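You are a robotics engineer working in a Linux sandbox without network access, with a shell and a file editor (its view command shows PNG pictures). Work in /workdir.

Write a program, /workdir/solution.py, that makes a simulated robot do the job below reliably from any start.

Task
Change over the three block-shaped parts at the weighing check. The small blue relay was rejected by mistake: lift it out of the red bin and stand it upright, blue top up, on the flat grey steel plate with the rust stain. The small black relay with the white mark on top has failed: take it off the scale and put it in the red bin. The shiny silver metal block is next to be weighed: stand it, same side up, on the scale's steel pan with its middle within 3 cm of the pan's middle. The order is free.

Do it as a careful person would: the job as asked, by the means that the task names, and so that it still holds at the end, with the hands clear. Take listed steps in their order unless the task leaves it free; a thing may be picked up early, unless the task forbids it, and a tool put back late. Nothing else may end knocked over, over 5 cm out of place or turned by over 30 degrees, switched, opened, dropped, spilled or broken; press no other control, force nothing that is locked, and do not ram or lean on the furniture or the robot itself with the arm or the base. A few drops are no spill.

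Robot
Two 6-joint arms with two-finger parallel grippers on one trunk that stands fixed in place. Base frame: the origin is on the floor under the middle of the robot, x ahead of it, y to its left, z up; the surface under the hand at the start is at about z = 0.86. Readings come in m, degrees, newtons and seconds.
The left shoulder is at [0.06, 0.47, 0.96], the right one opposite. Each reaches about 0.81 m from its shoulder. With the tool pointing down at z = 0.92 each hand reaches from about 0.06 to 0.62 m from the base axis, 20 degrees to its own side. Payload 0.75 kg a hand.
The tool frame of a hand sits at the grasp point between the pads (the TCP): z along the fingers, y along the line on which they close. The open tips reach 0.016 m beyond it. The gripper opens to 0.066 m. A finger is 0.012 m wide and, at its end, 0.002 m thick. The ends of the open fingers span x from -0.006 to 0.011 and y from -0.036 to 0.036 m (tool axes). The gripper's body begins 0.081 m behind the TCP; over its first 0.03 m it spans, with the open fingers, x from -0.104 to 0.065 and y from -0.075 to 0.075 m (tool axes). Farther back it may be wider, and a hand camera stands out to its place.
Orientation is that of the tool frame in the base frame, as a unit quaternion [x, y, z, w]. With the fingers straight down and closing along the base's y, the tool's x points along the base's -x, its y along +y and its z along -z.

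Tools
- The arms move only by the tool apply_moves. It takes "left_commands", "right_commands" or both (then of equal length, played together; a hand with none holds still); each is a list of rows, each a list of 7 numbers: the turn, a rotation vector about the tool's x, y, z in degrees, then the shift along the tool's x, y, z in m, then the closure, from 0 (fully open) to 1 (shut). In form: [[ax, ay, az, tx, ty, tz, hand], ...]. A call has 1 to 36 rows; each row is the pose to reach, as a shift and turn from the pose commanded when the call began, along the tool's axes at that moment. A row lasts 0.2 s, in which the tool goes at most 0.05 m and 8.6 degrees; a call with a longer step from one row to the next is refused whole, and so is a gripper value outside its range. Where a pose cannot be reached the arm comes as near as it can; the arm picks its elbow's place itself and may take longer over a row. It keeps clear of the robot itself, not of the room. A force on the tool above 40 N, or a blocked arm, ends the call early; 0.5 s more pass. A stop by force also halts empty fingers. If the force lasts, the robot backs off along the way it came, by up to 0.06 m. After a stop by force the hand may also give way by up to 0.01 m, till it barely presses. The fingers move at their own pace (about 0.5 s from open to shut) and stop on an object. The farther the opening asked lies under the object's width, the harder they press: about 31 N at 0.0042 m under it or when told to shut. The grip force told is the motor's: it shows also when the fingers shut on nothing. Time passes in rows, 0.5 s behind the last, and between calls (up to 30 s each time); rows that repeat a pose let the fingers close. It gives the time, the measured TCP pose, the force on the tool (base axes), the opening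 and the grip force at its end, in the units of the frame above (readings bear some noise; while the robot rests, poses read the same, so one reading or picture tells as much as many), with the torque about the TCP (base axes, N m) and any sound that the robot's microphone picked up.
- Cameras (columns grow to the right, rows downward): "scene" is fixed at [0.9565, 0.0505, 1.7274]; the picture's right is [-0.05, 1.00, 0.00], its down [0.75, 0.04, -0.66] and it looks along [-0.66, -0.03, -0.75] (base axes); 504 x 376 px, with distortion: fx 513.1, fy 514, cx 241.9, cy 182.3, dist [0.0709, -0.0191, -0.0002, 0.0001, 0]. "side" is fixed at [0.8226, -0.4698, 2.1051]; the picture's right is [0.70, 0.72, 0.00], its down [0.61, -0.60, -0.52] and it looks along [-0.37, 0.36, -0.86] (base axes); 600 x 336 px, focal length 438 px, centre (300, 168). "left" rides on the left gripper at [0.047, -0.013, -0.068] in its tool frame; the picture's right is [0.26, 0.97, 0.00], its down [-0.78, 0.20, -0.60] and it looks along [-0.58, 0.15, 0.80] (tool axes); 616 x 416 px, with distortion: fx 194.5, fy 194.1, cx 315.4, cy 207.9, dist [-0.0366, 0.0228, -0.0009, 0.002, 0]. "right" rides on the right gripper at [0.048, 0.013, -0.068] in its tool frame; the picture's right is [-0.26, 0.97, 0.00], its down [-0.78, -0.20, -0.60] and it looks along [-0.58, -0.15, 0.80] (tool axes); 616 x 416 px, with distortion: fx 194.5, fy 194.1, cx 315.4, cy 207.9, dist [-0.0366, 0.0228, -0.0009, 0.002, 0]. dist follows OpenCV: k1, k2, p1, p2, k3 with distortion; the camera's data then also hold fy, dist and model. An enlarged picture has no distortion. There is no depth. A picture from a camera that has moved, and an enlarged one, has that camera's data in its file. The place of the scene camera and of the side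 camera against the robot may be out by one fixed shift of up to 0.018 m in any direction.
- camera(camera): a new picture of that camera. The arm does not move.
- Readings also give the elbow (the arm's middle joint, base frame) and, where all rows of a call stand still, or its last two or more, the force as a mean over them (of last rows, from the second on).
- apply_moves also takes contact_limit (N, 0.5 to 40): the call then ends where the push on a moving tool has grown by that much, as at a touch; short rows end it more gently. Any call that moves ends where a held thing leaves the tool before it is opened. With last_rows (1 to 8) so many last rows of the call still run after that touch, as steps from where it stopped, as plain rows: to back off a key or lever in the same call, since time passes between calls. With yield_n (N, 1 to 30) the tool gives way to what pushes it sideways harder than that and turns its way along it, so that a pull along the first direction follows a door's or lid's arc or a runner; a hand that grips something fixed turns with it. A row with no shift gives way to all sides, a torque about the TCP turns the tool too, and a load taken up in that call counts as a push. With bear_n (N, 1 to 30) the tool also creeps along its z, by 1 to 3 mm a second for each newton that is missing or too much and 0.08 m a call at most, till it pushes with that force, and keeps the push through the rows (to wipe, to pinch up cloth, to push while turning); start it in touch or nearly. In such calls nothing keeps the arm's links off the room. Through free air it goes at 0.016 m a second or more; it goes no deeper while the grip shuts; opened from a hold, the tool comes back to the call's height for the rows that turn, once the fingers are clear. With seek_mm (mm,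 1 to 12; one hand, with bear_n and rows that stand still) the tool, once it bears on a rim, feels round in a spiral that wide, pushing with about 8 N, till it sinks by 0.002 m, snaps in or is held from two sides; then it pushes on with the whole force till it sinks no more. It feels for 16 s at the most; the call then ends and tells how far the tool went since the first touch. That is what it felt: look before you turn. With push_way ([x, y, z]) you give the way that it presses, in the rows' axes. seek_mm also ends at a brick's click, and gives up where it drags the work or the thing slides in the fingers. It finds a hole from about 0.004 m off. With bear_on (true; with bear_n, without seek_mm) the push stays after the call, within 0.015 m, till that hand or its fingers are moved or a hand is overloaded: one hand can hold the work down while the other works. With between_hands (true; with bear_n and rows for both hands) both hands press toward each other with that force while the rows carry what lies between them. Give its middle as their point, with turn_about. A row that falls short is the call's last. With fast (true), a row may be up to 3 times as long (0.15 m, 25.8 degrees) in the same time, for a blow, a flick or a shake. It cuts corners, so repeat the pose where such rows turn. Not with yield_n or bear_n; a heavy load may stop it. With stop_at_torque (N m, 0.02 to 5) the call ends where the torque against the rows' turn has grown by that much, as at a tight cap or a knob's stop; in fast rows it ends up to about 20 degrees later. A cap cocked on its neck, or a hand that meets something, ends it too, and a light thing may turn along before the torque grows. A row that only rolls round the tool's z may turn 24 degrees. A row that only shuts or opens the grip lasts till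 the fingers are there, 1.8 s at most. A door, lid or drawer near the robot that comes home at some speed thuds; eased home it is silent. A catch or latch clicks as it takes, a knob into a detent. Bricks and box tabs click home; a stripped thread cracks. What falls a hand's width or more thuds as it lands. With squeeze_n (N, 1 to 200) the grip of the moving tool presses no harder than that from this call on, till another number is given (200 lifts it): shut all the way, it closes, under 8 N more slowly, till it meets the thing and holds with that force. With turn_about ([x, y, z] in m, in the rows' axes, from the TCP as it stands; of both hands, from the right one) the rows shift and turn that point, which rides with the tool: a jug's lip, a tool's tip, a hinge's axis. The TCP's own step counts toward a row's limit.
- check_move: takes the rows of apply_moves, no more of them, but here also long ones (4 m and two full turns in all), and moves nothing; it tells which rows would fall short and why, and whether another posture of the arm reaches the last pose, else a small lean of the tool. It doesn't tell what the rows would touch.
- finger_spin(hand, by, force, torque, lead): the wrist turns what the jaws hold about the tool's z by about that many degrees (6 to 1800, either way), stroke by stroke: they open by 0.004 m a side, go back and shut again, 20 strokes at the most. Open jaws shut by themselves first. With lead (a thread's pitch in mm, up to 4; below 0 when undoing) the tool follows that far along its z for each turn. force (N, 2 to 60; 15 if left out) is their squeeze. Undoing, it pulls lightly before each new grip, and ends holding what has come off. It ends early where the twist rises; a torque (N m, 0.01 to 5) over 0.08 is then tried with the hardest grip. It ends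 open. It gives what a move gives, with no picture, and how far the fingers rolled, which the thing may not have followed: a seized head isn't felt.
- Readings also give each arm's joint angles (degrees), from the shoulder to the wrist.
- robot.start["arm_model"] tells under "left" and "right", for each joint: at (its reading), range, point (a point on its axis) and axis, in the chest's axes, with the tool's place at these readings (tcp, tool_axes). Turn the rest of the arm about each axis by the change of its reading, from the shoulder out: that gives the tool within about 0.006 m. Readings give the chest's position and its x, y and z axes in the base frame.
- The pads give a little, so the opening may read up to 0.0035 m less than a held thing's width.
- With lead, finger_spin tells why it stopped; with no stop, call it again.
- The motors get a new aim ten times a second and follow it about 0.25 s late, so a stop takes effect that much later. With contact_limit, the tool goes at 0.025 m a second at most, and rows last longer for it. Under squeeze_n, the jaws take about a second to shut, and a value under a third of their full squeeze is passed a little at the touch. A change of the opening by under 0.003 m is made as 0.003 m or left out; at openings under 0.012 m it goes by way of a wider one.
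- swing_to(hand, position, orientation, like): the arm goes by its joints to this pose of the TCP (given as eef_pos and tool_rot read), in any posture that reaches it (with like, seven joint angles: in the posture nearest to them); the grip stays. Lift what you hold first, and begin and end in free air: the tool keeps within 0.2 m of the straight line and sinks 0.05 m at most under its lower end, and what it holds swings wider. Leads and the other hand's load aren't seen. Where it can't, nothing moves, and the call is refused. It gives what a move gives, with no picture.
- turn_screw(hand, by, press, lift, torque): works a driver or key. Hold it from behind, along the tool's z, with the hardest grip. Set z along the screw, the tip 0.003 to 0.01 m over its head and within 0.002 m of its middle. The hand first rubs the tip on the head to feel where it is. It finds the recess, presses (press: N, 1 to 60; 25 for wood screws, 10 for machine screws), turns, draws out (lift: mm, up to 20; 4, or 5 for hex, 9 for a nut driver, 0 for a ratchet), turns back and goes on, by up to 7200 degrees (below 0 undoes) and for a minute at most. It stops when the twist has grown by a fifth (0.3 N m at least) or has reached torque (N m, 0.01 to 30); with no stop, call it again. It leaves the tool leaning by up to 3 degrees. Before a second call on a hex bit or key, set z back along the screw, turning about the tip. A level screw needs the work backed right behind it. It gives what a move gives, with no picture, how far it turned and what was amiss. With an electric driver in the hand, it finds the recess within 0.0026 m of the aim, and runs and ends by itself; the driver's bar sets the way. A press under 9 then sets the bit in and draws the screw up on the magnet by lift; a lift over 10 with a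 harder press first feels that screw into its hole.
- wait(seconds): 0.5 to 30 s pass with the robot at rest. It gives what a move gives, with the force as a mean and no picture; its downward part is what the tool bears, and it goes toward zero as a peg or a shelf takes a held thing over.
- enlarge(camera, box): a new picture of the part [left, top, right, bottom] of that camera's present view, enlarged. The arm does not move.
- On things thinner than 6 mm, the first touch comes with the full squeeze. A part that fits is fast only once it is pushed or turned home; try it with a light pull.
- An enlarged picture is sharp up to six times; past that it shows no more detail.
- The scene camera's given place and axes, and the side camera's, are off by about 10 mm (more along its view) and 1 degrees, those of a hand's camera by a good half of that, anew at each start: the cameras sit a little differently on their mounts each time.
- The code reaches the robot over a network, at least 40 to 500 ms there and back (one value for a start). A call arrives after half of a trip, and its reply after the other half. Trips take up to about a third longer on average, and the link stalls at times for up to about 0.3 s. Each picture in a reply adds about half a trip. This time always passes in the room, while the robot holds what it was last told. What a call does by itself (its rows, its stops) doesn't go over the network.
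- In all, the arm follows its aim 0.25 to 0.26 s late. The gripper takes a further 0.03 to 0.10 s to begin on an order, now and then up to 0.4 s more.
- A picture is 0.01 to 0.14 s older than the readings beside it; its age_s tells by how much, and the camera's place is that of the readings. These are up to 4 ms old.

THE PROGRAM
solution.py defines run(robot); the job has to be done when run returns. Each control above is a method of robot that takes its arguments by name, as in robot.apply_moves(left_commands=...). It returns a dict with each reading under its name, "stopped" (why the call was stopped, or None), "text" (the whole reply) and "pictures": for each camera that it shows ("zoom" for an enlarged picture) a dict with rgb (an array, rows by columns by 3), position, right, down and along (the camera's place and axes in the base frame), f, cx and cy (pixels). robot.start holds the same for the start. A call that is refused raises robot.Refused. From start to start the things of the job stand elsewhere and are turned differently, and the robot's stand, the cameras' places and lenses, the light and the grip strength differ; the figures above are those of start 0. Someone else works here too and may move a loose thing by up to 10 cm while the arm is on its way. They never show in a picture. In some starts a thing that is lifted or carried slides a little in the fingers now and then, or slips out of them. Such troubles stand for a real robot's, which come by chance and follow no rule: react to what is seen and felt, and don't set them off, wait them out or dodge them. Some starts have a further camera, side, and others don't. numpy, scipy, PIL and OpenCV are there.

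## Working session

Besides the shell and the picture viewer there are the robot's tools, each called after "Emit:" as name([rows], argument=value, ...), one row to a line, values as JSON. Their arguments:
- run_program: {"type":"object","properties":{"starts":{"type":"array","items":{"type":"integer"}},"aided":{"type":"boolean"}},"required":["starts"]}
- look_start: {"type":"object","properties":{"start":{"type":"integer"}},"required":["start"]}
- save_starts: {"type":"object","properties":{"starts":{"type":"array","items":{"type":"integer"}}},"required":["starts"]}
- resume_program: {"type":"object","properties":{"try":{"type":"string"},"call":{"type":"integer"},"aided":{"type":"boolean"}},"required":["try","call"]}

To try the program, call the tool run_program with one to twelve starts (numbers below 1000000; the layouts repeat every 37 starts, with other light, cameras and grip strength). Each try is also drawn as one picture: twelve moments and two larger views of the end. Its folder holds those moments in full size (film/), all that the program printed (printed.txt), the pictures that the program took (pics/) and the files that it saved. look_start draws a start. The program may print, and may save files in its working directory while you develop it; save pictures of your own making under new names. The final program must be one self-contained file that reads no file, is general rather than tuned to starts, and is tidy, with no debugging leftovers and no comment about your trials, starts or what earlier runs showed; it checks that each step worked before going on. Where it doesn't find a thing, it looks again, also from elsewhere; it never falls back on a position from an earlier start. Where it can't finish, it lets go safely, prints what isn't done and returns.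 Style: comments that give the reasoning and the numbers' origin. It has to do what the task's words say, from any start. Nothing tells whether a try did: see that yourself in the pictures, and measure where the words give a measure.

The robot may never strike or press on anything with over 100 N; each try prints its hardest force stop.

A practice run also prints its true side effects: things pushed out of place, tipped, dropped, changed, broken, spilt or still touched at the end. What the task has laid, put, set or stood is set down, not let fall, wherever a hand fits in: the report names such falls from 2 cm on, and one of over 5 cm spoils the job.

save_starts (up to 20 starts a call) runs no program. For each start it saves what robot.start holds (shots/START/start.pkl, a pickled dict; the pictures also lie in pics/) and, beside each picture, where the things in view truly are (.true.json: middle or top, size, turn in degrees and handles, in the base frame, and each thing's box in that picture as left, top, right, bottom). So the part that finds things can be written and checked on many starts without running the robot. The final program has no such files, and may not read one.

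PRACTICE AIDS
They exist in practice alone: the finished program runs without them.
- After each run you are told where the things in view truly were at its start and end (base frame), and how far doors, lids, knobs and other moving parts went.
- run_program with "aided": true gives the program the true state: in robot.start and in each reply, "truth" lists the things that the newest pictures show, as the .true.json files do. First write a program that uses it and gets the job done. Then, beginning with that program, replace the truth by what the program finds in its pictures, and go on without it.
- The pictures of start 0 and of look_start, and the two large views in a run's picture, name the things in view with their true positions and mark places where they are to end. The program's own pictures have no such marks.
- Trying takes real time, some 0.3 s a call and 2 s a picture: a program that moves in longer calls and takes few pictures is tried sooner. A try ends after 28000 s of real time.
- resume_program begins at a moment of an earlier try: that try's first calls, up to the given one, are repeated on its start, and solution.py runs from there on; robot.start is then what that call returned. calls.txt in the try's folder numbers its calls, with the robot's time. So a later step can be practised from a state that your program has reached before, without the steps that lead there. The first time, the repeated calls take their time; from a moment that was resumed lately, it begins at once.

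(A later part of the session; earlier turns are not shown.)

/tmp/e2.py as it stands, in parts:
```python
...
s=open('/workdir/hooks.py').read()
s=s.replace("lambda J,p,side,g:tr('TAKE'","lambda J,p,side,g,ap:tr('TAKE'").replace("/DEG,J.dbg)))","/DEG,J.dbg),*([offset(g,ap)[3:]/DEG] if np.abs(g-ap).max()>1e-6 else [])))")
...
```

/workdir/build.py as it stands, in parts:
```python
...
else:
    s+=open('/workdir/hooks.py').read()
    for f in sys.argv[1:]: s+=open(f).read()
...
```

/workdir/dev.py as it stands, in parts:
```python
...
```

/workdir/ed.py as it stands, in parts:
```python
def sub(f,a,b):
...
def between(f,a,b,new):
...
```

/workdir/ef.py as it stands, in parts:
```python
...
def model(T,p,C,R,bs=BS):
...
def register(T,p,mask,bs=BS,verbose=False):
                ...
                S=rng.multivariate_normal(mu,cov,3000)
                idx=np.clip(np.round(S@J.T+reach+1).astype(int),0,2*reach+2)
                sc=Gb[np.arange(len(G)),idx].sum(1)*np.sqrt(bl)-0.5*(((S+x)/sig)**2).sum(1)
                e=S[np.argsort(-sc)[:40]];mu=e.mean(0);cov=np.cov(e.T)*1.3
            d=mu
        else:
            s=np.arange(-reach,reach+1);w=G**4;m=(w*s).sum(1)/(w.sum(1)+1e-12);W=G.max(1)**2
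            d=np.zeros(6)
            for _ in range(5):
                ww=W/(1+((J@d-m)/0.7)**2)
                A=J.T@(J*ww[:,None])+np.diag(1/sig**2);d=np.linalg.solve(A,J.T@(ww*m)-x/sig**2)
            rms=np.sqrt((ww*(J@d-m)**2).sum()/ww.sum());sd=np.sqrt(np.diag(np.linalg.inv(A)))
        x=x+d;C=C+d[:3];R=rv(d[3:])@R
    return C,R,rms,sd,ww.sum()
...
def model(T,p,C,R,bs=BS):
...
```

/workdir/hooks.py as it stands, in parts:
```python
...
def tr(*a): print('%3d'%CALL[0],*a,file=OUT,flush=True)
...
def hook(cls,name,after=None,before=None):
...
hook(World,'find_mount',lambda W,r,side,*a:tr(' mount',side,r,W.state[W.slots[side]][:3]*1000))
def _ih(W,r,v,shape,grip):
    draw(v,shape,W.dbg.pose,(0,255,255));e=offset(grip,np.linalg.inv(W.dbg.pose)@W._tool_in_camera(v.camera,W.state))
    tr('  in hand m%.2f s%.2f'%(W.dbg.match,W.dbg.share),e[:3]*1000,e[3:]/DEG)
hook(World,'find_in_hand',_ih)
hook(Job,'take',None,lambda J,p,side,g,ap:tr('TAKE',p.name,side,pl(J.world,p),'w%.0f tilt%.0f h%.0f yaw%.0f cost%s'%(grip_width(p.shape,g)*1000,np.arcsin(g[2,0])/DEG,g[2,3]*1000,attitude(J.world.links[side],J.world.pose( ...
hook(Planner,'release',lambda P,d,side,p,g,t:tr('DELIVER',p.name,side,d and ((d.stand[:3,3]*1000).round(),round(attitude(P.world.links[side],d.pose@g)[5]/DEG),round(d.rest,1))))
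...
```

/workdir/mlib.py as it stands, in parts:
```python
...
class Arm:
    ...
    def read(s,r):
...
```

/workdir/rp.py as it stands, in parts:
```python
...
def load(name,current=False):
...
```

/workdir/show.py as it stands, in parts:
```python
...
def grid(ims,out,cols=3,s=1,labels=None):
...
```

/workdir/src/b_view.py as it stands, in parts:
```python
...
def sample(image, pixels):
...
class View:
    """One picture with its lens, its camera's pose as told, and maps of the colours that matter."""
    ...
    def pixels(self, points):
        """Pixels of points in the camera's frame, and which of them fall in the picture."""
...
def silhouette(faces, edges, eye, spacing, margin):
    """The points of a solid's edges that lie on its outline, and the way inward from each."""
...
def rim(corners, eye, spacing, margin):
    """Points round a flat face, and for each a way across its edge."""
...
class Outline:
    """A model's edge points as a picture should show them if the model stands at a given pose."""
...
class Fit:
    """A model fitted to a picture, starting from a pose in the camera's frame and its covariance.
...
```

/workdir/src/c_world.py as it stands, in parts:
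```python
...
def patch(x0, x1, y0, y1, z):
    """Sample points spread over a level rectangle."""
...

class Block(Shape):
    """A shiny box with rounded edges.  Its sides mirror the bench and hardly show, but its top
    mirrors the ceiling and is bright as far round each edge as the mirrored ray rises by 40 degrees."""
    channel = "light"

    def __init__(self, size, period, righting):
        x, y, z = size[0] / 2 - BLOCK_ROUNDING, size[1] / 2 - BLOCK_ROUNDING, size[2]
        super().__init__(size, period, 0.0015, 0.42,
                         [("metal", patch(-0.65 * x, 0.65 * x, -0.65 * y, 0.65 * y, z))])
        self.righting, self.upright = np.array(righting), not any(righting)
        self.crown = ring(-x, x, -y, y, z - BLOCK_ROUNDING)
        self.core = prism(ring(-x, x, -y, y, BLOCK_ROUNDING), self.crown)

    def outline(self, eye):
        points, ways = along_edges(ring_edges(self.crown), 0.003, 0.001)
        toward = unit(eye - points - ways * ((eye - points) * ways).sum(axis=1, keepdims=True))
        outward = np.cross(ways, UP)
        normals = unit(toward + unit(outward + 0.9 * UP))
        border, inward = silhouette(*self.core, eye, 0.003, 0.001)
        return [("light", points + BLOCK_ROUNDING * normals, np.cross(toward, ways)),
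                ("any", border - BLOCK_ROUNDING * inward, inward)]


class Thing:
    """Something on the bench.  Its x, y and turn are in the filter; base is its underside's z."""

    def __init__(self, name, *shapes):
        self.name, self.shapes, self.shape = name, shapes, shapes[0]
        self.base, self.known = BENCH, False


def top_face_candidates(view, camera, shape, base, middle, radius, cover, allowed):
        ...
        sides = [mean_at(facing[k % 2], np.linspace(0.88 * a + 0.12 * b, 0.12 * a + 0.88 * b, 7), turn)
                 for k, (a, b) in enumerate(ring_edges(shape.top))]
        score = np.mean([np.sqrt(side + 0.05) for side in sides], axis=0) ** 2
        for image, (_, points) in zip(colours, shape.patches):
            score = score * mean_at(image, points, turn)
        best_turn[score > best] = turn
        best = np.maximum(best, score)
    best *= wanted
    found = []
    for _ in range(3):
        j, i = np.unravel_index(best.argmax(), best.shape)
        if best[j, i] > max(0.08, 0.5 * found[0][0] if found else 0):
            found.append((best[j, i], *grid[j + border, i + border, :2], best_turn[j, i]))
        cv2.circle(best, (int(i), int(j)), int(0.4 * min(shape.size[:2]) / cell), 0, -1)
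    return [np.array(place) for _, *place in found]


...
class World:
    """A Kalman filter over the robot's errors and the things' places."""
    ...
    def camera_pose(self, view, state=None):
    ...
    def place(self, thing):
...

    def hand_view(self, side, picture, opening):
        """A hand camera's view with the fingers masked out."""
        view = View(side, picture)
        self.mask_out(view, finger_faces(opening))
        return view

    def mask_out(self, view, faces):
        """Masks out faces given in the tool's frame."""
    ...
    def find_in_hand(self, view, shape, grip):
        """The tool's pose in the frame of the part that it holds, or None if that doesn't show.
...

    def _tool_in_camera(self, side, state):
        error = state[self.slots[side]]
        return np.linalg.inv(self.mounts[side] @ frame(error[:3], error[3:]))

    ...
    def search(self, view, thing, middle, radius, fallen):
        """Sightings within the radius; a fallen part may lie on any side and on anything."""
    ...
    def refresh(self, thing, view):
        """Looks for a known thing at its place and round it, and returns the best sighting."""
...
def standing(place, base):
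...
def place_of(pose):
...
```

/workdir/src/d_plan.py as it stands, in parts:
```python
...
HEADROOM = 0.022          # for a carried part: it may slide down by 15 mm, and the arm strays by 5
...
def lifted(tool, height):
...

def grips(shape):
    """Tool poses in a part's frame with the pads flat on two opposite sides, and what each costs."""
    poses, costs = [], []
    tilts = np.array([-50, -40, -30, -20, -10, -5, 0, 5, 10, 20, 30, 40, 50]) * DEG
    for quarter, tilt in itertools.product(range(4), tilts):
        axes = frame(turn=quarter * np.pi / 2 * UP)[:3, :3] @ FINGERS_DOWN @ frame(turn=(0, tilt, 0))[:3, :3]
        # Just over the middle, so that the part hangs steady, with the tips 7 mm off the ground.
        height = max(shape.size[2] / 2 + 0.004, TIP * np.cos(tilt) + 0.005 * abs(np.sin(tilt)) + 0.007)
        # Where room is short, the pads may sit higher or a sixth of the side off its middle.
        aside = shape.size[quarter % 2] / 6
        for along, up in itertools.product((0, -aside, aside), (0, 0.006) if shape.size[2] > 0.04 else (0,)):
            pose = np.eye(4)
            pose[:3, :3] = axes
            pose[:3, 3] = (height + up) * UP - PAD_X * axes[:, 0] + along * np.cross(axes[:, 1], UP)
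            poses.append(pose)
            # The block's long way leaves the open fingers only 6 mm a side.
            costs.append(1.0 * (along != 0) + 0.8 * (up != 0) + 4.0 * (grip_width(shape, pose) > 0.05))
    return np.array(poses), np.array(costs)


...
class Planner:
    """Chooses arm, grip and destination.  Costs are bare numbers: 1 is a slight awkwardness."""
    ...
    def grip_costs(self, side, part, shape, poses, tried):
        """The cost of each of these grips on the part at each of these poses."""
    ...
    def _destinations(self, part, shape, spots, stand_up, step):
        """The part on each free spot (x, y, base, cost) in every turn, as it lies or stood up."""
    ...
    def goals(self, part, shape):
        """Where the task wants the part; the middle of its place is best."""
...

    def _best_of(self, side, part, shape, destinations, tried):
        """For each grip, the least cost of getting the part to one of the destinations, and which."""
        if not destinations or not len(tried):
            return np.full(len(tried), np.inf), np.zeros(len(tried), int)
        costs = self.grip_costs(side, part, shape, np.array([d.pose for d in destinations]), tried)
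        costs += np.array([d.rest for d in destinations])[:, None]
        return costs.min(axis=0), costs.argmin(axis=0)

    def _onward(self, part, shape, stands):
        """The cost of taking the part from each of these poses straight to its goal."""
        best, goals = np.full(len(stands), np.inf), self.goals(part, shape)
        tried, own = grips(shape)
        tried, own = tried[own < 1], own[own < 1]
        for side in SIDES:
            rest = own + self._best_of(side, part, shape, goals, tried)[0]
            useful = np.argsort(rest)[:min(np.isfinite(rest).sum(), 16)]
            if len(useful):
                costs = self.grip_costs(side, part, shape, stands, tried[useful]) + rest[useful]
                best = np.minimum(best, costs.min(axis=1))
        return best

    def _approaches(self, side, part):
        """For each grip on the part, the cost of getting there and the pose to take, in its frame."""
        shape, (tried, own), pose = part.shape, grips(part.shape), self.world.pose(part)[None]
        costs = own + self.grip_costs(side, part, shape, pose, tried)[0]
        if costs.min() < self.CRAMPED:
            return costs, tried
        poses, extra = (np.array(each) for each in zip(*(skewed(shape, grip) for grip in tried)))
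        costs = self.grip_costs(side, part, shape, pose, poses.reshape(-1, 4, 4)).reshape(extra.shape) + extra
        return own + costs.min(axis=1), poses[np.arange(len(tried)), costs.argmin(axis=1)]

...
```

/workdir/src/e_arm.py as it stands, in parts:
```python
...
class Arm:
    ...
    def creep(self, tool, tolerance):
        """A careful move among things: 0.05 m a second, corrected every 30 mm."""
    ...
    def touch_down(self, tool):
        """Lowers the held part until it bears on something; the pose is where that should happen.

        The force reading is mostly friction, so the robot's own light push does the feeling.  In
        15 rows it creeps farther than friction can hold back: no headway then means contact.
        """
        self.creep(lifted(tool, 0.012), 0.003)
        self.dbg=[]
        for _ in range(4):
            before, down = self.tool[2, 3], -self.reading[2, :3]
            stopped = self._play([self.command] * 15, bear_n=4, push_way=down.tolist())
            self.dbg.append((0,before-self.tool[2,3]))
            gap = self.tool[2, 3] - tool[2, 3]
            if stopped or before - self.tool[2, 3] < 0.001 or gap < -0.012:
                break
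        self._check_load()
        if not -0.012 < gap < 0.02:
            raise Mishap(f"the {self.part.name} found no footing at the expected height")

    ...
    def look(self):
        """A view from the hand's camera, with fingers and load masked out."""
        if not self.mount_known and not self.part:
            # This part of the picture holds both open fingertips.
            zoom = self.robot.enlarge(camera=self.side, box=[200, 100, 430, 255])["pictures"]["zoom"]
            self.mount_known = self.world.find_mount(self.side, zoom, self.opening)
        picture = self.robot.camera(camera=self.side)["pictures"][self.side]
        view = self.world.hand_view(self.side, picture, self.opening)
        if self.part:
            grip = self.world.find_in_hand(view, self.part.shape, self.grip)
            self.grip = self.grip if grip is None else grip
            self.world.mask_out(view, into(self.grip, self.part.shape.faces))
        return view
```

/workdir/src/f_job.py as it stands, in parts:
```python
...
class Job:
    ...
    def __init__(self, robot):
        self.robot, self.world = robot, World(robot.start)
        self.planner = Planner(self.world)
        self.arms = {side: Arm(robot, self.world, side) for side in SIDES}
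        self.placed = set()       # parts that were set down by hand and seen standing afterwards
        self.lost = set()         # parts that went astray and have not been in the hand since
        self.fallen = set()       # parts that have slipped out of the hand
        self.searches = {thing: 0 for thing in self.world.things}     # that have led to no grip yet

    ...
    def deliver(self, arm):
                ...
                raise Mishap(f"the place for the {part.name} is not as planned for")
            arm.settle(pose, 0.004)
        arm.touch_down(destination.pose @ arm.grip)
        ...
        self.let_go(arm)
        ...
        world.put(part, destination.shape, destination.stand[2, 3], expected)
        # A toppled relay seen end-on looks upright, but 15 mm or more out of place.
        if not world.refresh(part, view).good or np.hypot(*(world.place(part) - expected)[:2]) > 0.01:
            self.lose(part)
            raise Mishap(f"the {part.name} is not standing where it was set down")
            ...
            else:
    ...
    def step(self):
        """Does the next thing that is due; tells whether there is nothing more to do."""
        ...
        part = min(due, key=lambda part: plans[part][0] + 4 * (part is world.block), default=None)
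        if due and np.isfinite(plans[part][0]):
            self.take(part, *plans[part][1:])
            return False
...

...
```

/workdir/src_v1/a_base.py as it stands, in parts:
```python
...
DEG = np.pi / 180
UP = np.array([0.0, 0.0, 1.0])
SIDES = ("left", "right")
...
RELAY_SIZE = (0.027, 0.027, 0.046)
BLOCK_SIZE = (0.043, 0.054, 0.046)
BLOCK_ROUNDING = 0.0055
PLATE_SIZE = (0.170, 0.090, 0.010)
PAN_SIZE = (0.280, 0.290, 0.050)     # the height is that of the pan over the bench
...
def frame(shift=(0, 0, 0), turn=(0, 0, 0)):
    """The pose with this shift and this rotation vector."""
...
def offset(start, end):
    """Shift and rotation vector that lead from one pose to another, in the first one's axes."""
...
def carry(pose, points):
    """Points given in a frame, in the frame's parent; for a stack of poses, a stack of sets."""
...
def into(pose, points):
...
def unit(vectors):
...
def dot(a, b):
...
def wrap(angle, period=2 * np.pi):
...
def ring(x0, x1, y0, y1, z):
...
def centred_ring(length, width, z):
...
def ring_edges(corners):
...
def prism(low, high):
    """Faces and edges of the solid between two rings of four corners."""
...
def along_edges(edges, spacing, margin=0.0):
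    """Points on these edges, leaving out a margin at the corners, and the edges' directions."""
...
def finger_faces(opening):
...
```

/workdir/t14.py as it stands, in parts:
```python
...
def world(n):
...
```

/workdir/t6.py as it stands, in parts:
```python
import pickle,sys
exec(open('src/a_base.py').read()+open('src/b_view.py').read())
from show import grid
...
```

View /workdir/v/a.png

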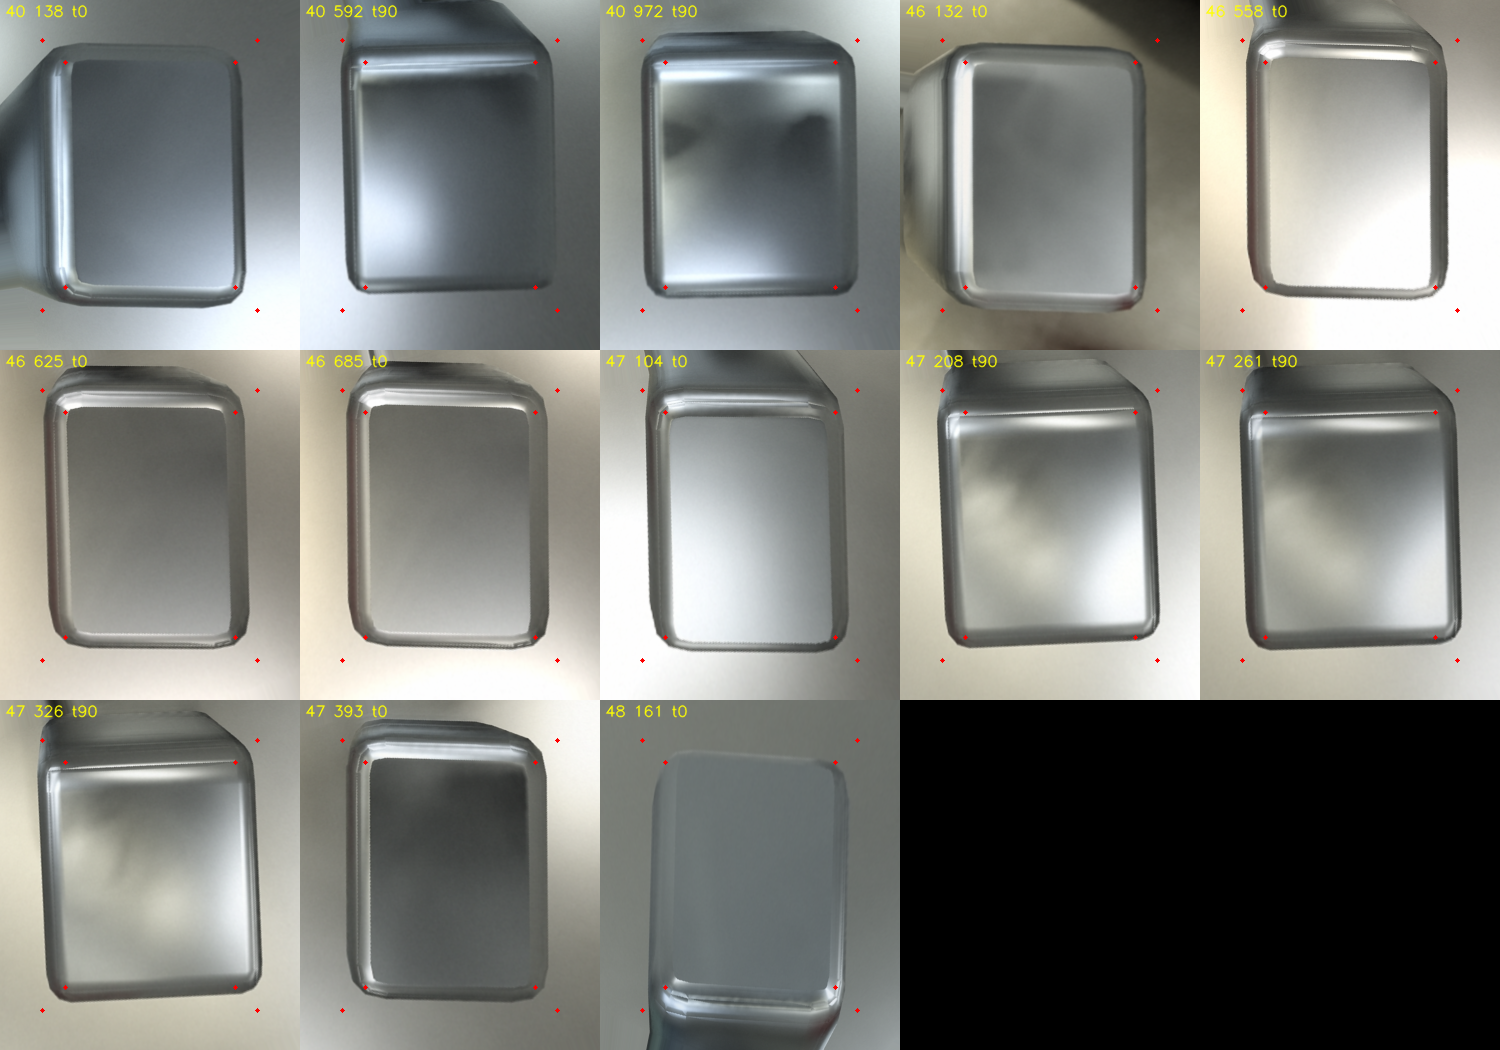

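```bash
cd /workdir && cat > t16.py <<'EOF'
from dev import *
D=[]
for f in sorted(glob.glob('ds/*.pkl')):
    d=pickle.load(open(f,'rb'));D+=d if len(d)<30 else d[:8]+d[8::5]
def view_of(d):
    v=View(d['side'],dict(d['pic'],rgb=cv2.imdecode(d['pic']['rgb'],1)));v.masked=np.unpackbits(d['masked'])[:v.masked.size].reshape(v.masked.shape).astype(np.float32);return v
class B2(Block):
    def __init__(s,size=(0.042,0.054,0.046),r=0.004,rb=0.002,inset=(0.0325,0.0455),light=False,sp=0.002):
        Block.__init__(s,size,np.pi,(0,0,0));s.r=r;s.light=light;s.sp=sp;x,y=size[0]/2-r,size[1]/2-r
        s.core2=prism(ring(-x,x,-y,y,rb),ring(-x,x,-y,y,size[2]-r));s.inset=centred_ring(*inset,size[2])
    def outline(s,eye):
        b,i=silhouette(*s.core2,eye,0.003,0.001)
        return [('any',*rim(s.inset,eye,s.sp,0.003)),('any',b-s.r*i,i)]+Block.outline(s,eye)[:1]*s.light
def evaluate(model,tilt=0,show=False,kinds=('far','near','hand')):
    rng=np.random.default_rng(1);R={'far':[],'near':[],'hand':[]}
    for d in D:
        t=d['truth']
        if abs(t['tilt']-tilt)>2.5: continue
        P=standing((*t['centre'][:2],t['yaw']*DEG),t['centre'][2]-model.size[2]/2)
        if tilt: P=standing((*t['centre'][:2],d['after'][2]),t['centre'][2]-model.size[2]/2) if 'after' in d else None
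        if P is None: continue
        true=np.linalg.inv(d['cam'])@P;kind='hand' if d['kind']=='hand' else 'near' if np.linalg.norm(true[:3,3])<0.125 else 'far'
        if kind not in kinds: continue
        v=view_of(d)
        if kind=='hand':
            g=d['grip'];fr=np.array([0.005,0.001,0.008,1.5*DEG,8*DEG,1.5*DEG])
            sl=np.array([offset(np.eye(4),g@frame(s[:3],s[3:])@np.linalg.inv(g)) for s in 1e-4*np.diag(fr)]).T/1e-4
            st=d['tool']@np.linalg.inv(g);f=Fit(v,model,st,sl@sl.T,[])
        else:
            e=rng.normal(size=3)*(0.003,0.003,3*DEG);st=true@frame((e[0],e[1],0),e[2]*UP)
            f=Fit(v,model,st,np.diag([0.006,0.006,0.002,0.6*DEG,0.6*DEG,8*DEG])**2,[])
        E=d['cam']@f.pose;dp=(carry(E,np.array([[0,0,.023]]))[0]-carry(P,np.array([[0,0,.023]]))[0])*1000
        R[kind].append((np.hypot(*dp[:2]),abs(wrap(place_of(E)[2]-place_of(P)[2],np.pi))/DEG,f.match,np.arccos(min(E[2,2],1))/DEG,dp[2]))
        if show and (R[kind][-1][0]>5 or R[kind][-1][3]>7 or f.match<0.45): print('  ',d['run'],d['call'],kind,np.round(R[kind][-1],1),round(f.match,2))
    for k,r in R.items():
        if r: r=np.array(r);print(' %-4s n%d xy med %.1f p90 %.1f max %.1f | yaw p90 %.1f max %.1f | m min %.2f p10 %.2f med %.2f | tilt p90 %.1f max %.1f | dz %.1f sd %.1f'%(k,len(r),*np.percentile(r[:,0],[50,90,100]),*np.percentile(r[:,1],[90,100]),*np.percentile(r[:,2],[0,10,50]),*np.percentile(r[:,3],[90,100]),r[:,4].mean(),r[:,4].std()),flush=True)
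if __name__=='__main__':
    for a in sys.argv[1:]: print(a);eval('evaluate(%s)'%a)
EOF
export OMP_NUM_THREADS=1; python3 - <<'EOF'
import pickle,glob,numpy as np
t=[(d['run'],d['call'],d['truth']['tilt']) for f in sorted(glob.glob('/workdir/ds/*.pkl')) for d in pickle.load(open(f,'rb')) if d['kind']=='hand']
print(np.unique([x[2] for x in t],return_counts=True))
EOF
(python3 t16.py "Block(BLOCK_SIZE,np.pi,(0,0,0))" "B2(light=True)" > /tmp/a0 & python3 t16.py "B2()" "B2(size=(0.041,0.054,0.046),r=0.003,rb=0.002)" > /tmp/a1; wait); cat /tmp/a0 /tmp/a1
```

```text
(array([  0,   1,   2,   3,  20,  58,  89,  90,  91, 178]), array([57, 36,  3,  4,  1,  1,  1, 21,  2,  1]))
Block(BLOCK_SIZE,np.pi,(0,0,0))
 far  n101 xy med 2.1 p90 5.1 max 8.2 | yaw p90 2.8 max 5.0 | m min 0.39 p10 0.58 med 0.67 | tilt p90 0.5 max 0.8 | dz -1.2 sd 1.0
 near n47 xy med 2.9 p90 5.9 max 16.2 | yaw p90 4.8 max 11.4 | m min 0.39 p10 0.46 med 0.63 | tilt p90 0.4 max 0.6 | dz 0.4 sd 0.7
 hand n37 xy med 2.9 p90 5.1 max 12.6 | yaw p90 3.2 max 3.6 | m min 0.51 p10 0.59 med 0.64 | tilt p90 4.7 max 14.7 | dz 0.3 sd 2.5
B2(light=True)
 far  n101 xy med 1.9 p90 3.7 max 8.7 | yaw p90 2.5 max 5.3 | m min 0.36 p10 0.61 med 0.71 | tilt p90 0.7 max 0.9 | dz -0.1 sd 1.4
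 near n47 xy med 2.9 p90 4.7 max 18.8 | yaw p90 4.7 max 12.6 | m min 0.36 p10 0.54 med 0.64 | tilt p90 0.6 max 1.1 | dz 0.3 sd 1.2
 hand n37 xy med 3.2 p90 5.8 max 6.7 | yaw p90 3.1 max 3.2 | m min 0.56 p10 0.60 med 0.68 | tilt p90 4.5 max 11.2 | dz 0.3 sd 1.9
B2()
 far  n101 xy med 1.9 p90 3.9 max 8.4 | yaw p90 2.6 max 4.0 | m min 0.38 p10 0.63 med 0.72 | tilt p90 0.5 max 0.8 | dz -0.5 sd 1.2
 near n47 xy med 2.7 p90 4.6 max 18.9 | yaw p90 5.8 max 13.4 | m min 0.41 p10 0.57 med 0.70 | tilt p90 0.6 max 0.8 | dz -0.1 sd 1.4
 hand n37 xy med 3.2 p90 5.0 max 12.7 | yaw p90 2.8 max 3.1 | m min 0.60 p10 0.64 med 0.74 | tilt p90 4.3 max 12.2 | dz -0.3 sd 2.6
B2(size=(0.041,0.054,0.046),r=0.003,rb=0.002)
 far  n101 xy med 2.0 p90 3.8 max 8.4 | yaw p90 2.9 max 4.1 | m min 0.38 p10 0.63 med 0.72 | tilt p90 0.4 max 0.7 | dz -0.4 sd 1.2
 near n47 xy med 2.8 p90 7.3 max 18.9 | yaw p90 4.8 max 12.2 | m min 0.40 p10 0.57 med 0.68 | tilt p90 0.7 max 1.0 | dz -0.2 sd 1.4
 hand n37 xy med 3.1 p90 5.0 max 6.7 | yaw p90 2.9 max 3.2 | m min 0.58 p10 0.63 med 0.73 | tilt p90 4.7 max 11.8 | dz -0.4 sd 2.3
```

```bash
cd /workdir && export OMP_NUM_THREADS=1; cat > t17.py <<'EOF'
from t16 import *
model=B2();ims=[];lab=[]
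for d in D:
    t=d['truth']
    if t['tilt']>2.5 or d['kind']=='hand': continue
    P=standing((*t['centre'][:2],t['yaw']*DEG),t['centre'][2]-.023);true=np.linalg.inv(d['cam'])@P;v=view_of(d)
    st=np.linalg.inv(d['cam'])@standing((*(d['before'][:2]-d['gauge']),d['before'][2]),d['base'])
    if np.linalg.norm(st[:3,3]-true[:3,3])>0.02: continue
    fs=[Fit(v,model,st,np.diag([s,s,0.002,0.6*DEG,0.6*DEG,s*1300*DEG])**2,[]) for s in(0.006,0.002)]
    e=[np.hypot(*((d['cam']@f.pose)[:2,3]-P[:2,3]))*1000 for f in fs]
    if max(e)>6 or min(f.match for f in fs)<0.5:
        print(d['run'],d['call'],'dist %.0f'%(1000*np.linalg.norm(true[:3,3])),'start %.1f'%(1000*np.linalg.norm(st[:3,3]-true[:3,3])),np.round(e,1),[round(f.match,2) for f in fs])
        im=(v.rgb*255).astype('uint8')
        for pose,col in((true,(255,255,0)),(fs[0].pose,(0,255,0))):
            for u in Outline(v,model,pose,[]).pixels: cv2.circle(im,tuple(np.round(u*16).astype(int)),11,col,-1,cv2.LINE_AA,4)
        c=v.pixels(carry(true,np.array([[0,0,.03]])))[0][0].astype(int);x,y=np.clip(c-110,0,(616-220,416-220))
        ims.append(cv2.resize(im[y:y+220,x:x+220],None,fx=1.5,fy=1.5,interpolation=cv2.INTER_CUBIC));lab.append('%s %d'%(d['run'][-2:],d['call']))
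grid(ims[:15],'v/a.png',5,1,lab[:15])
EOF
python3 t17.py
```

```text
010_start42 193 dist 126 start 5.9 [2.4 2.8] [0.4, 0.4]
010_start52 135 dist 172 start 2.6 [8.1 1.6] [0.61, 0.68]
010_start52 146 dist 158 start 7.3 [4.4 1.3] [0.6, 0.49]
017_start40 328 dist 160 start 11.0 [ 1.1 10.3] [0.73, 0.56]
017_start46 301 dist 168 start 4.2 [6.9 6.7] [0.71, 0.71]
017_start46 332 dist 106 start 4.6 [11.5  5.5] [0.37, 0.34]
017_start46 374 dist 167 start 5.1 [8.3 7.5] [0.7, 0.68]
017_start46 404 dist 104 start 5.3 [19.1  6.9] [0.4, 0.3]
017_start46 475 dist 170 start 4.6 [7.7 7.4] [0.71, 0.71]
017_start46 504 dist 103 start 4.6 [15.8  5. ] [0.42, 0.6]
017_start46 816 dist 151 start 12.2 [ 0.5 13.2] [0.84, 0.4]
017_start47 359 dist 150 start 10.1 [5.7 8.9] [0.4, 0.38]
017_start48 160 dist 155 start 1.8 [2.6 2.5] [0.47, 0.47]
```

View /workdir/v/a.png

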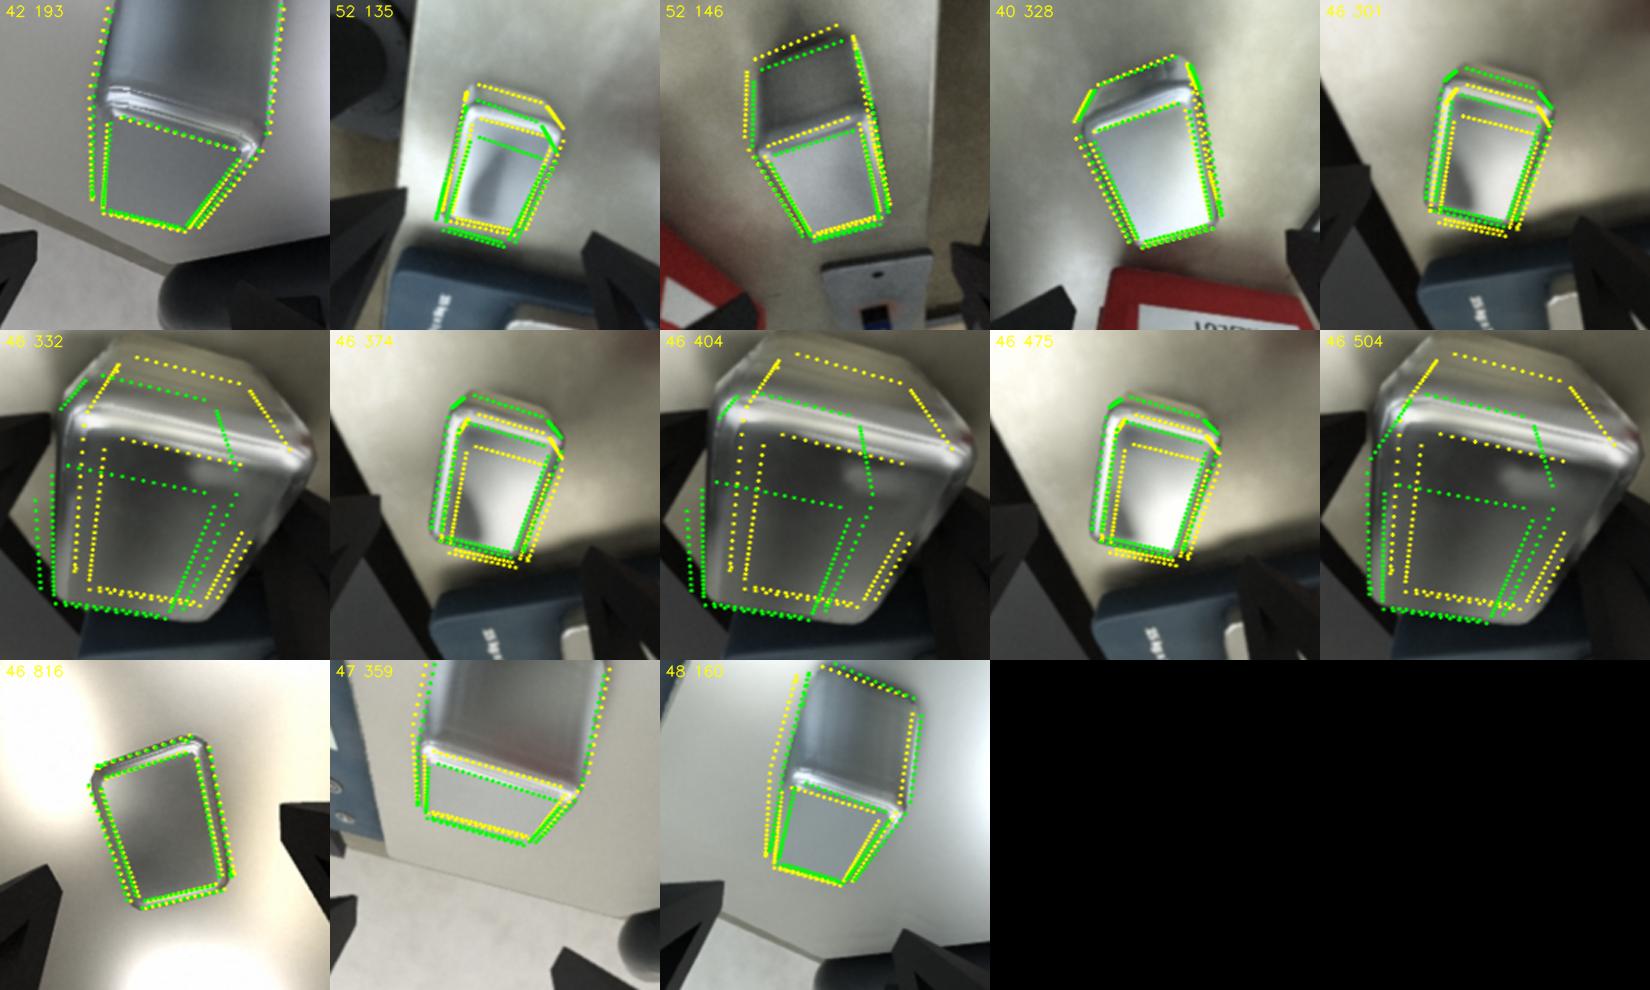

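```bash
cd /workdir && cat > t18.py <<'EOF'
import pickle,glob,numpy as np,re
from scipy.spatial.transform import Rotation
R={}
for run in sorted(glob.glob('runs/009*')+glob.glob('runs/010*')+glob.glob('runs/01[567]*')):
    S,LOG,OV=pickle.load(open(run+'/log.pkl','rb'));first=None
    for l in open(run+'/trace.txt'):
        w=l.split();c=int(w[0])
        if w[1]=='TAKE': name=w[2];side=w[4];first=None;lying='LYING' in l
        if w[1]=='in' and first is None: first=c;fit=[float(x) for x in re.findall(r'-?\d+\.\d*',l[l.index('['):])]
        if w[1]=='touch' and first and not lying:
            def tilt(c):
                t=LOG[c-1][3]['truth'];t=t['things'] if isinstance(t,dict) else t;p=np.array(LOG[c-1][3].get(side+'_eef_pos') or LOG[c-2][3][side+'_eef_pos'])
                x=min([x for x in t if 'centre' in x],key=lambda x:np.linalg.norm(x['centre']-p));return x['tilt']
            k=c-len(re.search(r'\[(.*?)\]',l)[1].split(','))
            a,b=tilt(first),tilt(k)
            if a<45: R.setdefault(name,[]).append((a,b,abs(fit[4]),np.hypot(fit[0],fit[2])))
for n,r in R.items():
    r=np.array(r);print(n,len(r),'tilt before',np.percentile(r[:,0],[50,90,100]),'after',np.percentile(r[:,1],[50,90,100]),'fit rot',np.percentile(r[:,2],[50,90,100]),'shift',np.percentile(r[:,3],[50,90,100]).round(1))
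EOF
python3 t18.py; cat t7.py
```

```text
blue 20 tilt before [1.  4.1 5. ] after [1. 3. 3.] fit rot [0.65 1.79 3.8 ] shift [ 2.5  5.6 13. ]
black 42 tilt before [1. 2. 4.] after [1.  2.9 6. ] fit rot [0.9 2.  5.4] shift [2.1 4.5 5.7]
silver 35 tilt before [1. 2. 3.] after [ 3.   8.4 15. ] fit rot [ 2.7   8.72 14.5 ] shift [ 2.3 10.3 13.4]
from dev import *
from t8 import err
for st in map(int,sys.argv[1:]):
    S=pickle.load(open(f'shots/{st}/start.pkl','rb'))
    T=truth(sum([json.load(open(f'shots/{st}/pics/000_{c}.true.json'))['things'] for c in S['pictures']],[]))
    W=World(S);t0=time.time();out=[]
    for h in SIDES: out.append('m%d'%W.find_mount(h,S['pictures'][h],0.066))
    fixed=[View(c,S['pictures'][c]) for c in ('scene','side') if c in S['pictures']];hands=[W.hand_view(h,S['pictures'][h],0.066) for h in SIDES]
    for n in ('bin','scale'): W.locate(getattr(W,n),fixed[:1],(0.43,0),0.58)
    for v in fixed[1:]+hands:
        for th in (W.bin,W.scale):
            if not th.known: continue
            s=W.check(v,th);out.append('%.1f'%s.score)
            if s.good: W.accept(th,s,False)
    for n in ('plate','blue','black','block'):
        th=getattr(W,n);ok=W.locate(th,fixed[:1]+hands,(0.43,0),0.58)
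        d=sorted(W.dbg,key=lambda a:-a[0]);oth=[a for a,p in d if np.linalg.norm(p-T[n][:2])>0.02]
        out.append('| %s %s %s/%s'%(n[:3],err(W,n,T) if ok else 'NONE',d[0][0] if d else '-',oth[0] if oth else '-'))
    print(st,err(W,'bin',T),err(W,'scale',T),' '.join(out),'%.0fs'%(time.time()-t0),flush=True)
```

```bash
cd /workdir && cat > /tmp/e4.py <<'EOF'
import sys; sys.path.insert(0,'/workdir')
from ed import *
sub('a_base.py','''BLOCK_SIZE = (0.043, 0.054, 0.046)
BLOCK_ROUNDING = 0.0055
''','''BLOCK_SIZE = (0.042, 0.054, 0.046)
BLOCK_ROUNDING = 0.004
BLOCK_INSET = (0.0325, 0.0455)       # the crisp flat in its top, which no other face has
''')
between('c_world.py','class Block(Shape):','class Thing:','''class Block(Shape):
    """A shiny box with rounded edges.  Its sides mirror the bench and hardly show."""
    channel = "light"

    def __init__(self, size, period, righting):
        x, y, z = size[0] / 2 - BLOCK_ROUNDING, size[1] / 2 - BLOCK_ROUNDING, size[2]
        super().__init__(size, period, 0.0015, 0.42,
                         [("metal", patch(-0.6 * x, 0.6 * x, -0.6 * y, 0.6 * y, z))])
        self.righting, self.upright = np.array(righting), not any(righting)
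        self.crown = ring(-x, x, -y, y, z - BLOCK_ROUNDING)
        self.core = prism(ring(-x, x, -y, y, BLOCK_ROUNDING / 2), self.crown)
        self.flat = centred_ring(*(BLOCK_INSET if self.upright else (2 * x, 2 * y)), z)

    def outline(self, eye):
        border, inward = silhouette(*self.core, eye, 0.003, 0.001)
        runs = [("any", border - BLOCK_ROUNDING * inward, inward)]
        if np.linalg.norm(eye) < 0.22:
            return runs + [("any", *rim(self.flat, eye, 0.002, 0.003))]
        # From afar the flat's border is too fine to see.  The top then mirrors the ceiling, and is
        # bright as far round each edge as the mirrored ray rises by 40 degrees.
        points, ways = along_edges(ring_edges(self.crown), 0.003, 0.001)
        toward = unit(eye - points - ways * dot(eye - points, ways)[:, None])
        normals = unit(toward + unit(np.cross(ways, UP) + 0.9 * UP))
        return runs + [("light", points + BLOCK_ROUNDING * normals, np.cross(toward, ways))]


''')
between('c_world.py','    def hand_view(self','    def _tool_in_camera','''    def hand_view(self, side, picture, faces):
        """A hand camera's view with these faces, given in the tool's frame, masked out."""
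        view = View(side, picture)
        view.mask_out(carry(self._tool_in_camera(side, self.state), faces))
        return view

    def shows_top(self, view):
        """Whether the block's upper face is its top, judged in a close-up.

        Going outward, the top stays even and then ends in a step; other faces shade off slowly.
        """
        pose = np.linalg.inv(self.camera_pose(view)) @ self.pose(self.block)
        points, ways = along_edges(ring_edges(self.block.shape.flat), 0.002, 0.006)
        outward = np.cross(ways, UP)
        # On the sides that face away from the camera, the outline would pass for that step.
        near = dot(outward, into(pose, np.zeros(3)) - points) > 0
        steps = np.arange(-0.008, 0.003, 0.0002)[:, None, None]
        lines = points[near] + steps * outward[near]
        shade = sum(sample(view.channels["light"], view.pixels(carry(pose, lines + k * ways[near]))[0])
                    for k in (-0.0006, 0, 0.0006)) / 3
        change = np.abs(shade[2:] - shade[:-2])
        # Each change from 3 mm inside the border on, against the largest that lies 0.8 mm or more within it.
        sharpness = change[25:] / (np.maximum.accumulate(change)[21:-4] + 0.005)
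        self.dbg=np.percentile(sharpness.max(axis=0),[25,50,75])
        return np.median(sharpness.max(axis=0)) > 3

''')
sub('e_arm.py','''        view = self.world.hand_view(self.side, picture, self.opening)
        if self.part:
            grip = self.world.find_in_hand(view, self.part.shape, self.grip)
            self.grip = self.grip if grip is None else grip
            self.world.mask_out(view, into(self.grip, self.part.shape.faces))
        return view
''','''        load = [into(self.grip, self.part.shape.faces)] if self.part else []
        return self.world.hand_view(self.side, picture, np.vstack([finger_faces(self.opening)] + load))
''')
sub('e_arm.py','''        self.creep(lifted(tool, 0.012), 0.003)''','''        self.creep(lifted(tool, 0.015), 0.003)''')
sub('e_arm.py','''        for _ in range(4):
            before, down''','''        for _ in range(5):
            before, down''')
sub('e_arm.py','''        if not -0.012 < gap < 0.02:''','''        if not -0.012 < gap < HEADROOM + 0.004:''')
sub('e_arm.py','''        The force reading is mostly friction, so the robot's own light push does the feeling.  In
        15 rows it creeps farther than friction can hold back: no headway then means contact.
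''','''        A part that has slid in the fingers touches early, so the last 15 mm are felt.  The force
        reading is mostly friction, and the robot's own light push does the feeling.  In 15 rows it
        creeps farther than friction can hold back: no headway then means contact.
''')
sub('d_plan.py','''def grips(shape):
    """Tool poses in a part's frame with the pads flat on two opposite sides, and what each costs."""''','''def grips(shape, only_centred=False):
    """Tool poses in a part's frame with the pads flat on two opposite sides, and what each costs."""''')
sub('d_plan.py','''        for along, up in itertools.product((0, -aside, aside), (0, 0.006) if shape.size[2] > 0.04 else (0,)):
''','''        shifts = list(itertools.product((0, -aside, aside), (0, 0.006) if shape.size[2] > 0.04 else (0,)))
        for along, up in shifts[:1] if only_centred else shifts:
''')
between('d_plan.py','''        found = []
        for stand_up in''','''    def _best_of''','''        goals, stood = self.goals(part, shape), []
        if not shape.upright and part is not world.black:
            stood = self._destinations(part, shape, spots, True, 30 * DEG)
            self._add_onward(part, stood, self.goals(part, part.shapes[0]))
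        stops = self._destinations(part, shape, spots, False, 30 * DEG)
        self._add_onward(part, stops, goals + [stop for stop in stood if stop.rest < self.DEAD_END])
        return stops + stood

''')
between('d_plan.py','''    def _onward(self''','''    def _approaches''','''    def _add_onward(self, part, stops, destinations):
        """Adds to each stop the cost of taking the part from there to one of the destinations."""
        if not stops:
            return
        shape, stands = stops[0].shape, np.array([stop.stand for stop in stops])
        best, (tried, own) = np.full(len(stops), self.DEAD_END), grips(shape, only_centred=True)
        for side in SIDES:
            rest = own + self._best_of(side, part, shape, destinations, tried)[0]
            useful = np.argsort(rest)[:min(np.isfinite(rest).sum(), 16)]
            if len(useful):
                costs = self.grip_costs(side, part, shape, stands, tried[useful]) + rest[useful]
                best = np.minimum(best, costs.min(axis=1))
        for stop, cost in zip(stops, best):
            stop.rest += cost

''')
sub('d_plan.py','''        if costs.min() < self.CRAMPED:
''','''        # The block is too heavy for the pads to square it up.
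        if costs.min() < self.CRAMPED or part is self.world.block:
''')
sub('f_job.py','''        if due and np.isfinite(plans[part][0]):
            self.take''','''        # Moving a part to a dead end may make room for another, but it is tried twice at most.
        if due and plans[part][0] < (np.inf if self.dead_ends < 2 else Planner.DEAD_END):
            self.dead_ends += plans[part][0] >= Planner.DEAD_END
            self.take''')
sub('f_job.py','''        self.searches = {''','''        self.dead_ends = 0
        self.searches = {''')
sub('f_job.py','''        # A toppled relay seen end-on looks upright, but 15 mm or more out of place.
        if not world.refresh(part, view).good or np.hypot(*(world.place(part) - expected)[:2]) > 0.01:
''','''        # Seen at a slant, the block mirrors what the pan does, and a third of its edges may vanish.
        seen = world.refresh(part, view).score > part.shape.enough * (0.67 if part is world.block else 1)
        # A toppled relay seen end-on looks upright, but 15 mm or more out of place.
        if not seen or np.hypot(*(world.place(part) - expected)[:2]) > 0.012:
''')
s=open('/workdir/hooks.py').read()
a=s.index('def _ih(');b=s.index("hook(Job,'take'");s=s[:a]+'''TOPS=[]
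def _tp(W,r,view):
    TOPS.append((CALL[0],view.camera,np.linalg.inv(W.camera_pose(view))@W.pose(W.block),r));pickle.dump(TOPS,open('tops.pkl','wb'));tr('TOP?',r,W.dbg)
hook(World,'shows_top',_tp)
'''+s[b:]
open('/workdir/hooks.py','w').write(s)
s=open('/workdir/t7.py').read().replace("W.hand_view(h,S['pictures'][h],0.066)","W.hand_view(h,S['pictures'][h],finger_faces(0.066))");open('/workdir/t7.py','w').write(s)
EOF
cp -r src src_v2; export OMP_NUM_THREADS=1; python3 t7.py $(seq 0 2 19) > /tmp/old0 & python3 t7.py $(seq 1 2 19) > /tmp/old1; wait; python3 /tmp/e4.py; python3 t7.py $(seq 0 2 19) > /tmp/new0 & python3 t7.py $(seq 1 2 19) > /tmp/new1; wait; paste <(cat /tmp/old0 /tmp/old1 | sed 's/ .*| blo/ /') <(cat /tmp/new0 /tmp/new1 | sed 's/.*| blo//')
cat > t19.py <<'EOF'
from dev import *
for r,c,side,p,pose,tilt in pickle.load(open('ds/zooms.pk','rb')):
    v=View(side,dict(p,rgb=cv2.imdecode(p['rgb'],1)));W=World.__new__(World);W.block=Thing('b',Block(BLOCK_SIZE,np.pi,(0,0,0)));W.camera_pose=lambda v:np.eye(4);W.pose=lambda t:pose
    print(r,c,tilt,W.shows_top(v),W.dbg.round(1))
EOF
python3 t19.py
```

```text
0   -2, -0/ -2 0.23/-0.12 6s	  -3, -1/ -2 0.17/-0.1 7s
2    2,  1/  0 0.1/- 5s	   1,  4/ -2 0.07/-0.14 6s
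4   -2,  0/  3 0.2/-0.06 6s	  -1,  2/  2 0.18/-0.12 6s
6    3,  4/ -1 0.23/-0.16 6s	   2,  4/ -1 0.21/- 6s
8    1,  2/ -2 0.17/- 6s	  -0,  2/ -2 0.2/- 6s
10    1,  1/ -0 0.08/- 6s	   1,  1/ -0 0.08/- 5s
12    3,  4/  0 0.13/-0.11 6s	   2,  5/  0 0.11/-0.11 6s
14    2, -5/ -6 0.06/- 6s	   1, -6/ -8 0.05/- 6s
16   -5, -4/ -4 0.09/-0.03 6s	  -5, -4/ -5 0.08/-0.03 6s
18    2, -4/ -5 0.12/- 6s	   1, -5/ -4 0.14/- 6s
1   -0,  3/ -1 0.21/-0.17 6s	  -1,  4/ -1 0.17/-0.14 7s
3    5, -2/  1 0.11/-0.07 6s	   5, -3/  1 0.09/- 6s
5    9, -1/ -0 0.05/-0.07 6s	   9, -2/ -1 0.06/-0.06 6s
7  -13, -9/ -4 0.11/-0.05 6s	 -13, -8/ -5 0.09/-0.05 6s
9    4, -4/ -2 0.16/0.03 6s	   4, -4/ -4 0.12/0.05 6s
11    1, -3/  0 0.12/-0.02 7s	   0, -2/  1 0.14/-0.06 6s
13   12,  8/ -5 0.12/-0.05 6s	  12,  8/ -5 0.08/-0.02 6s
15   -1,  6/ -1 0.16/-0.12 6s	  -1,  6/ -1 0.15/-0.1 6s
17    0, -2/ -1 0.14/- 6s	   0, -2/ -1 0.15/- 6s
19   -2, -1/ -6 0.14/-0.13 6s	  -2, -1/ -6 0.13/-0.12 6s
40 138 0 True [7.4 8.1 9.3]
40 592 90 False [2.1 2.6 2.8]
40 972 90 False [1.2 1.6 2.1]
46 132 0 True [21.6 24.6 27.9]
46 558 0 True [10.8 16.8 24.9]
46 625 0 True [25.  29.1 31.6]
46 685 0 True [26.9 32.7 33.6]
47 104 0 True [ 8.9 14.3 16.8]
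47 208 90 False [2.2 2.8 3.2]
47 261 90 False [2.1 2.6 3.1]
47 326 90 True [2.5 3.1 6.4]
47 393 0 True [ 7.4 14.4 31.6]
48 161 0 False [2.5 3.  3.3]
```

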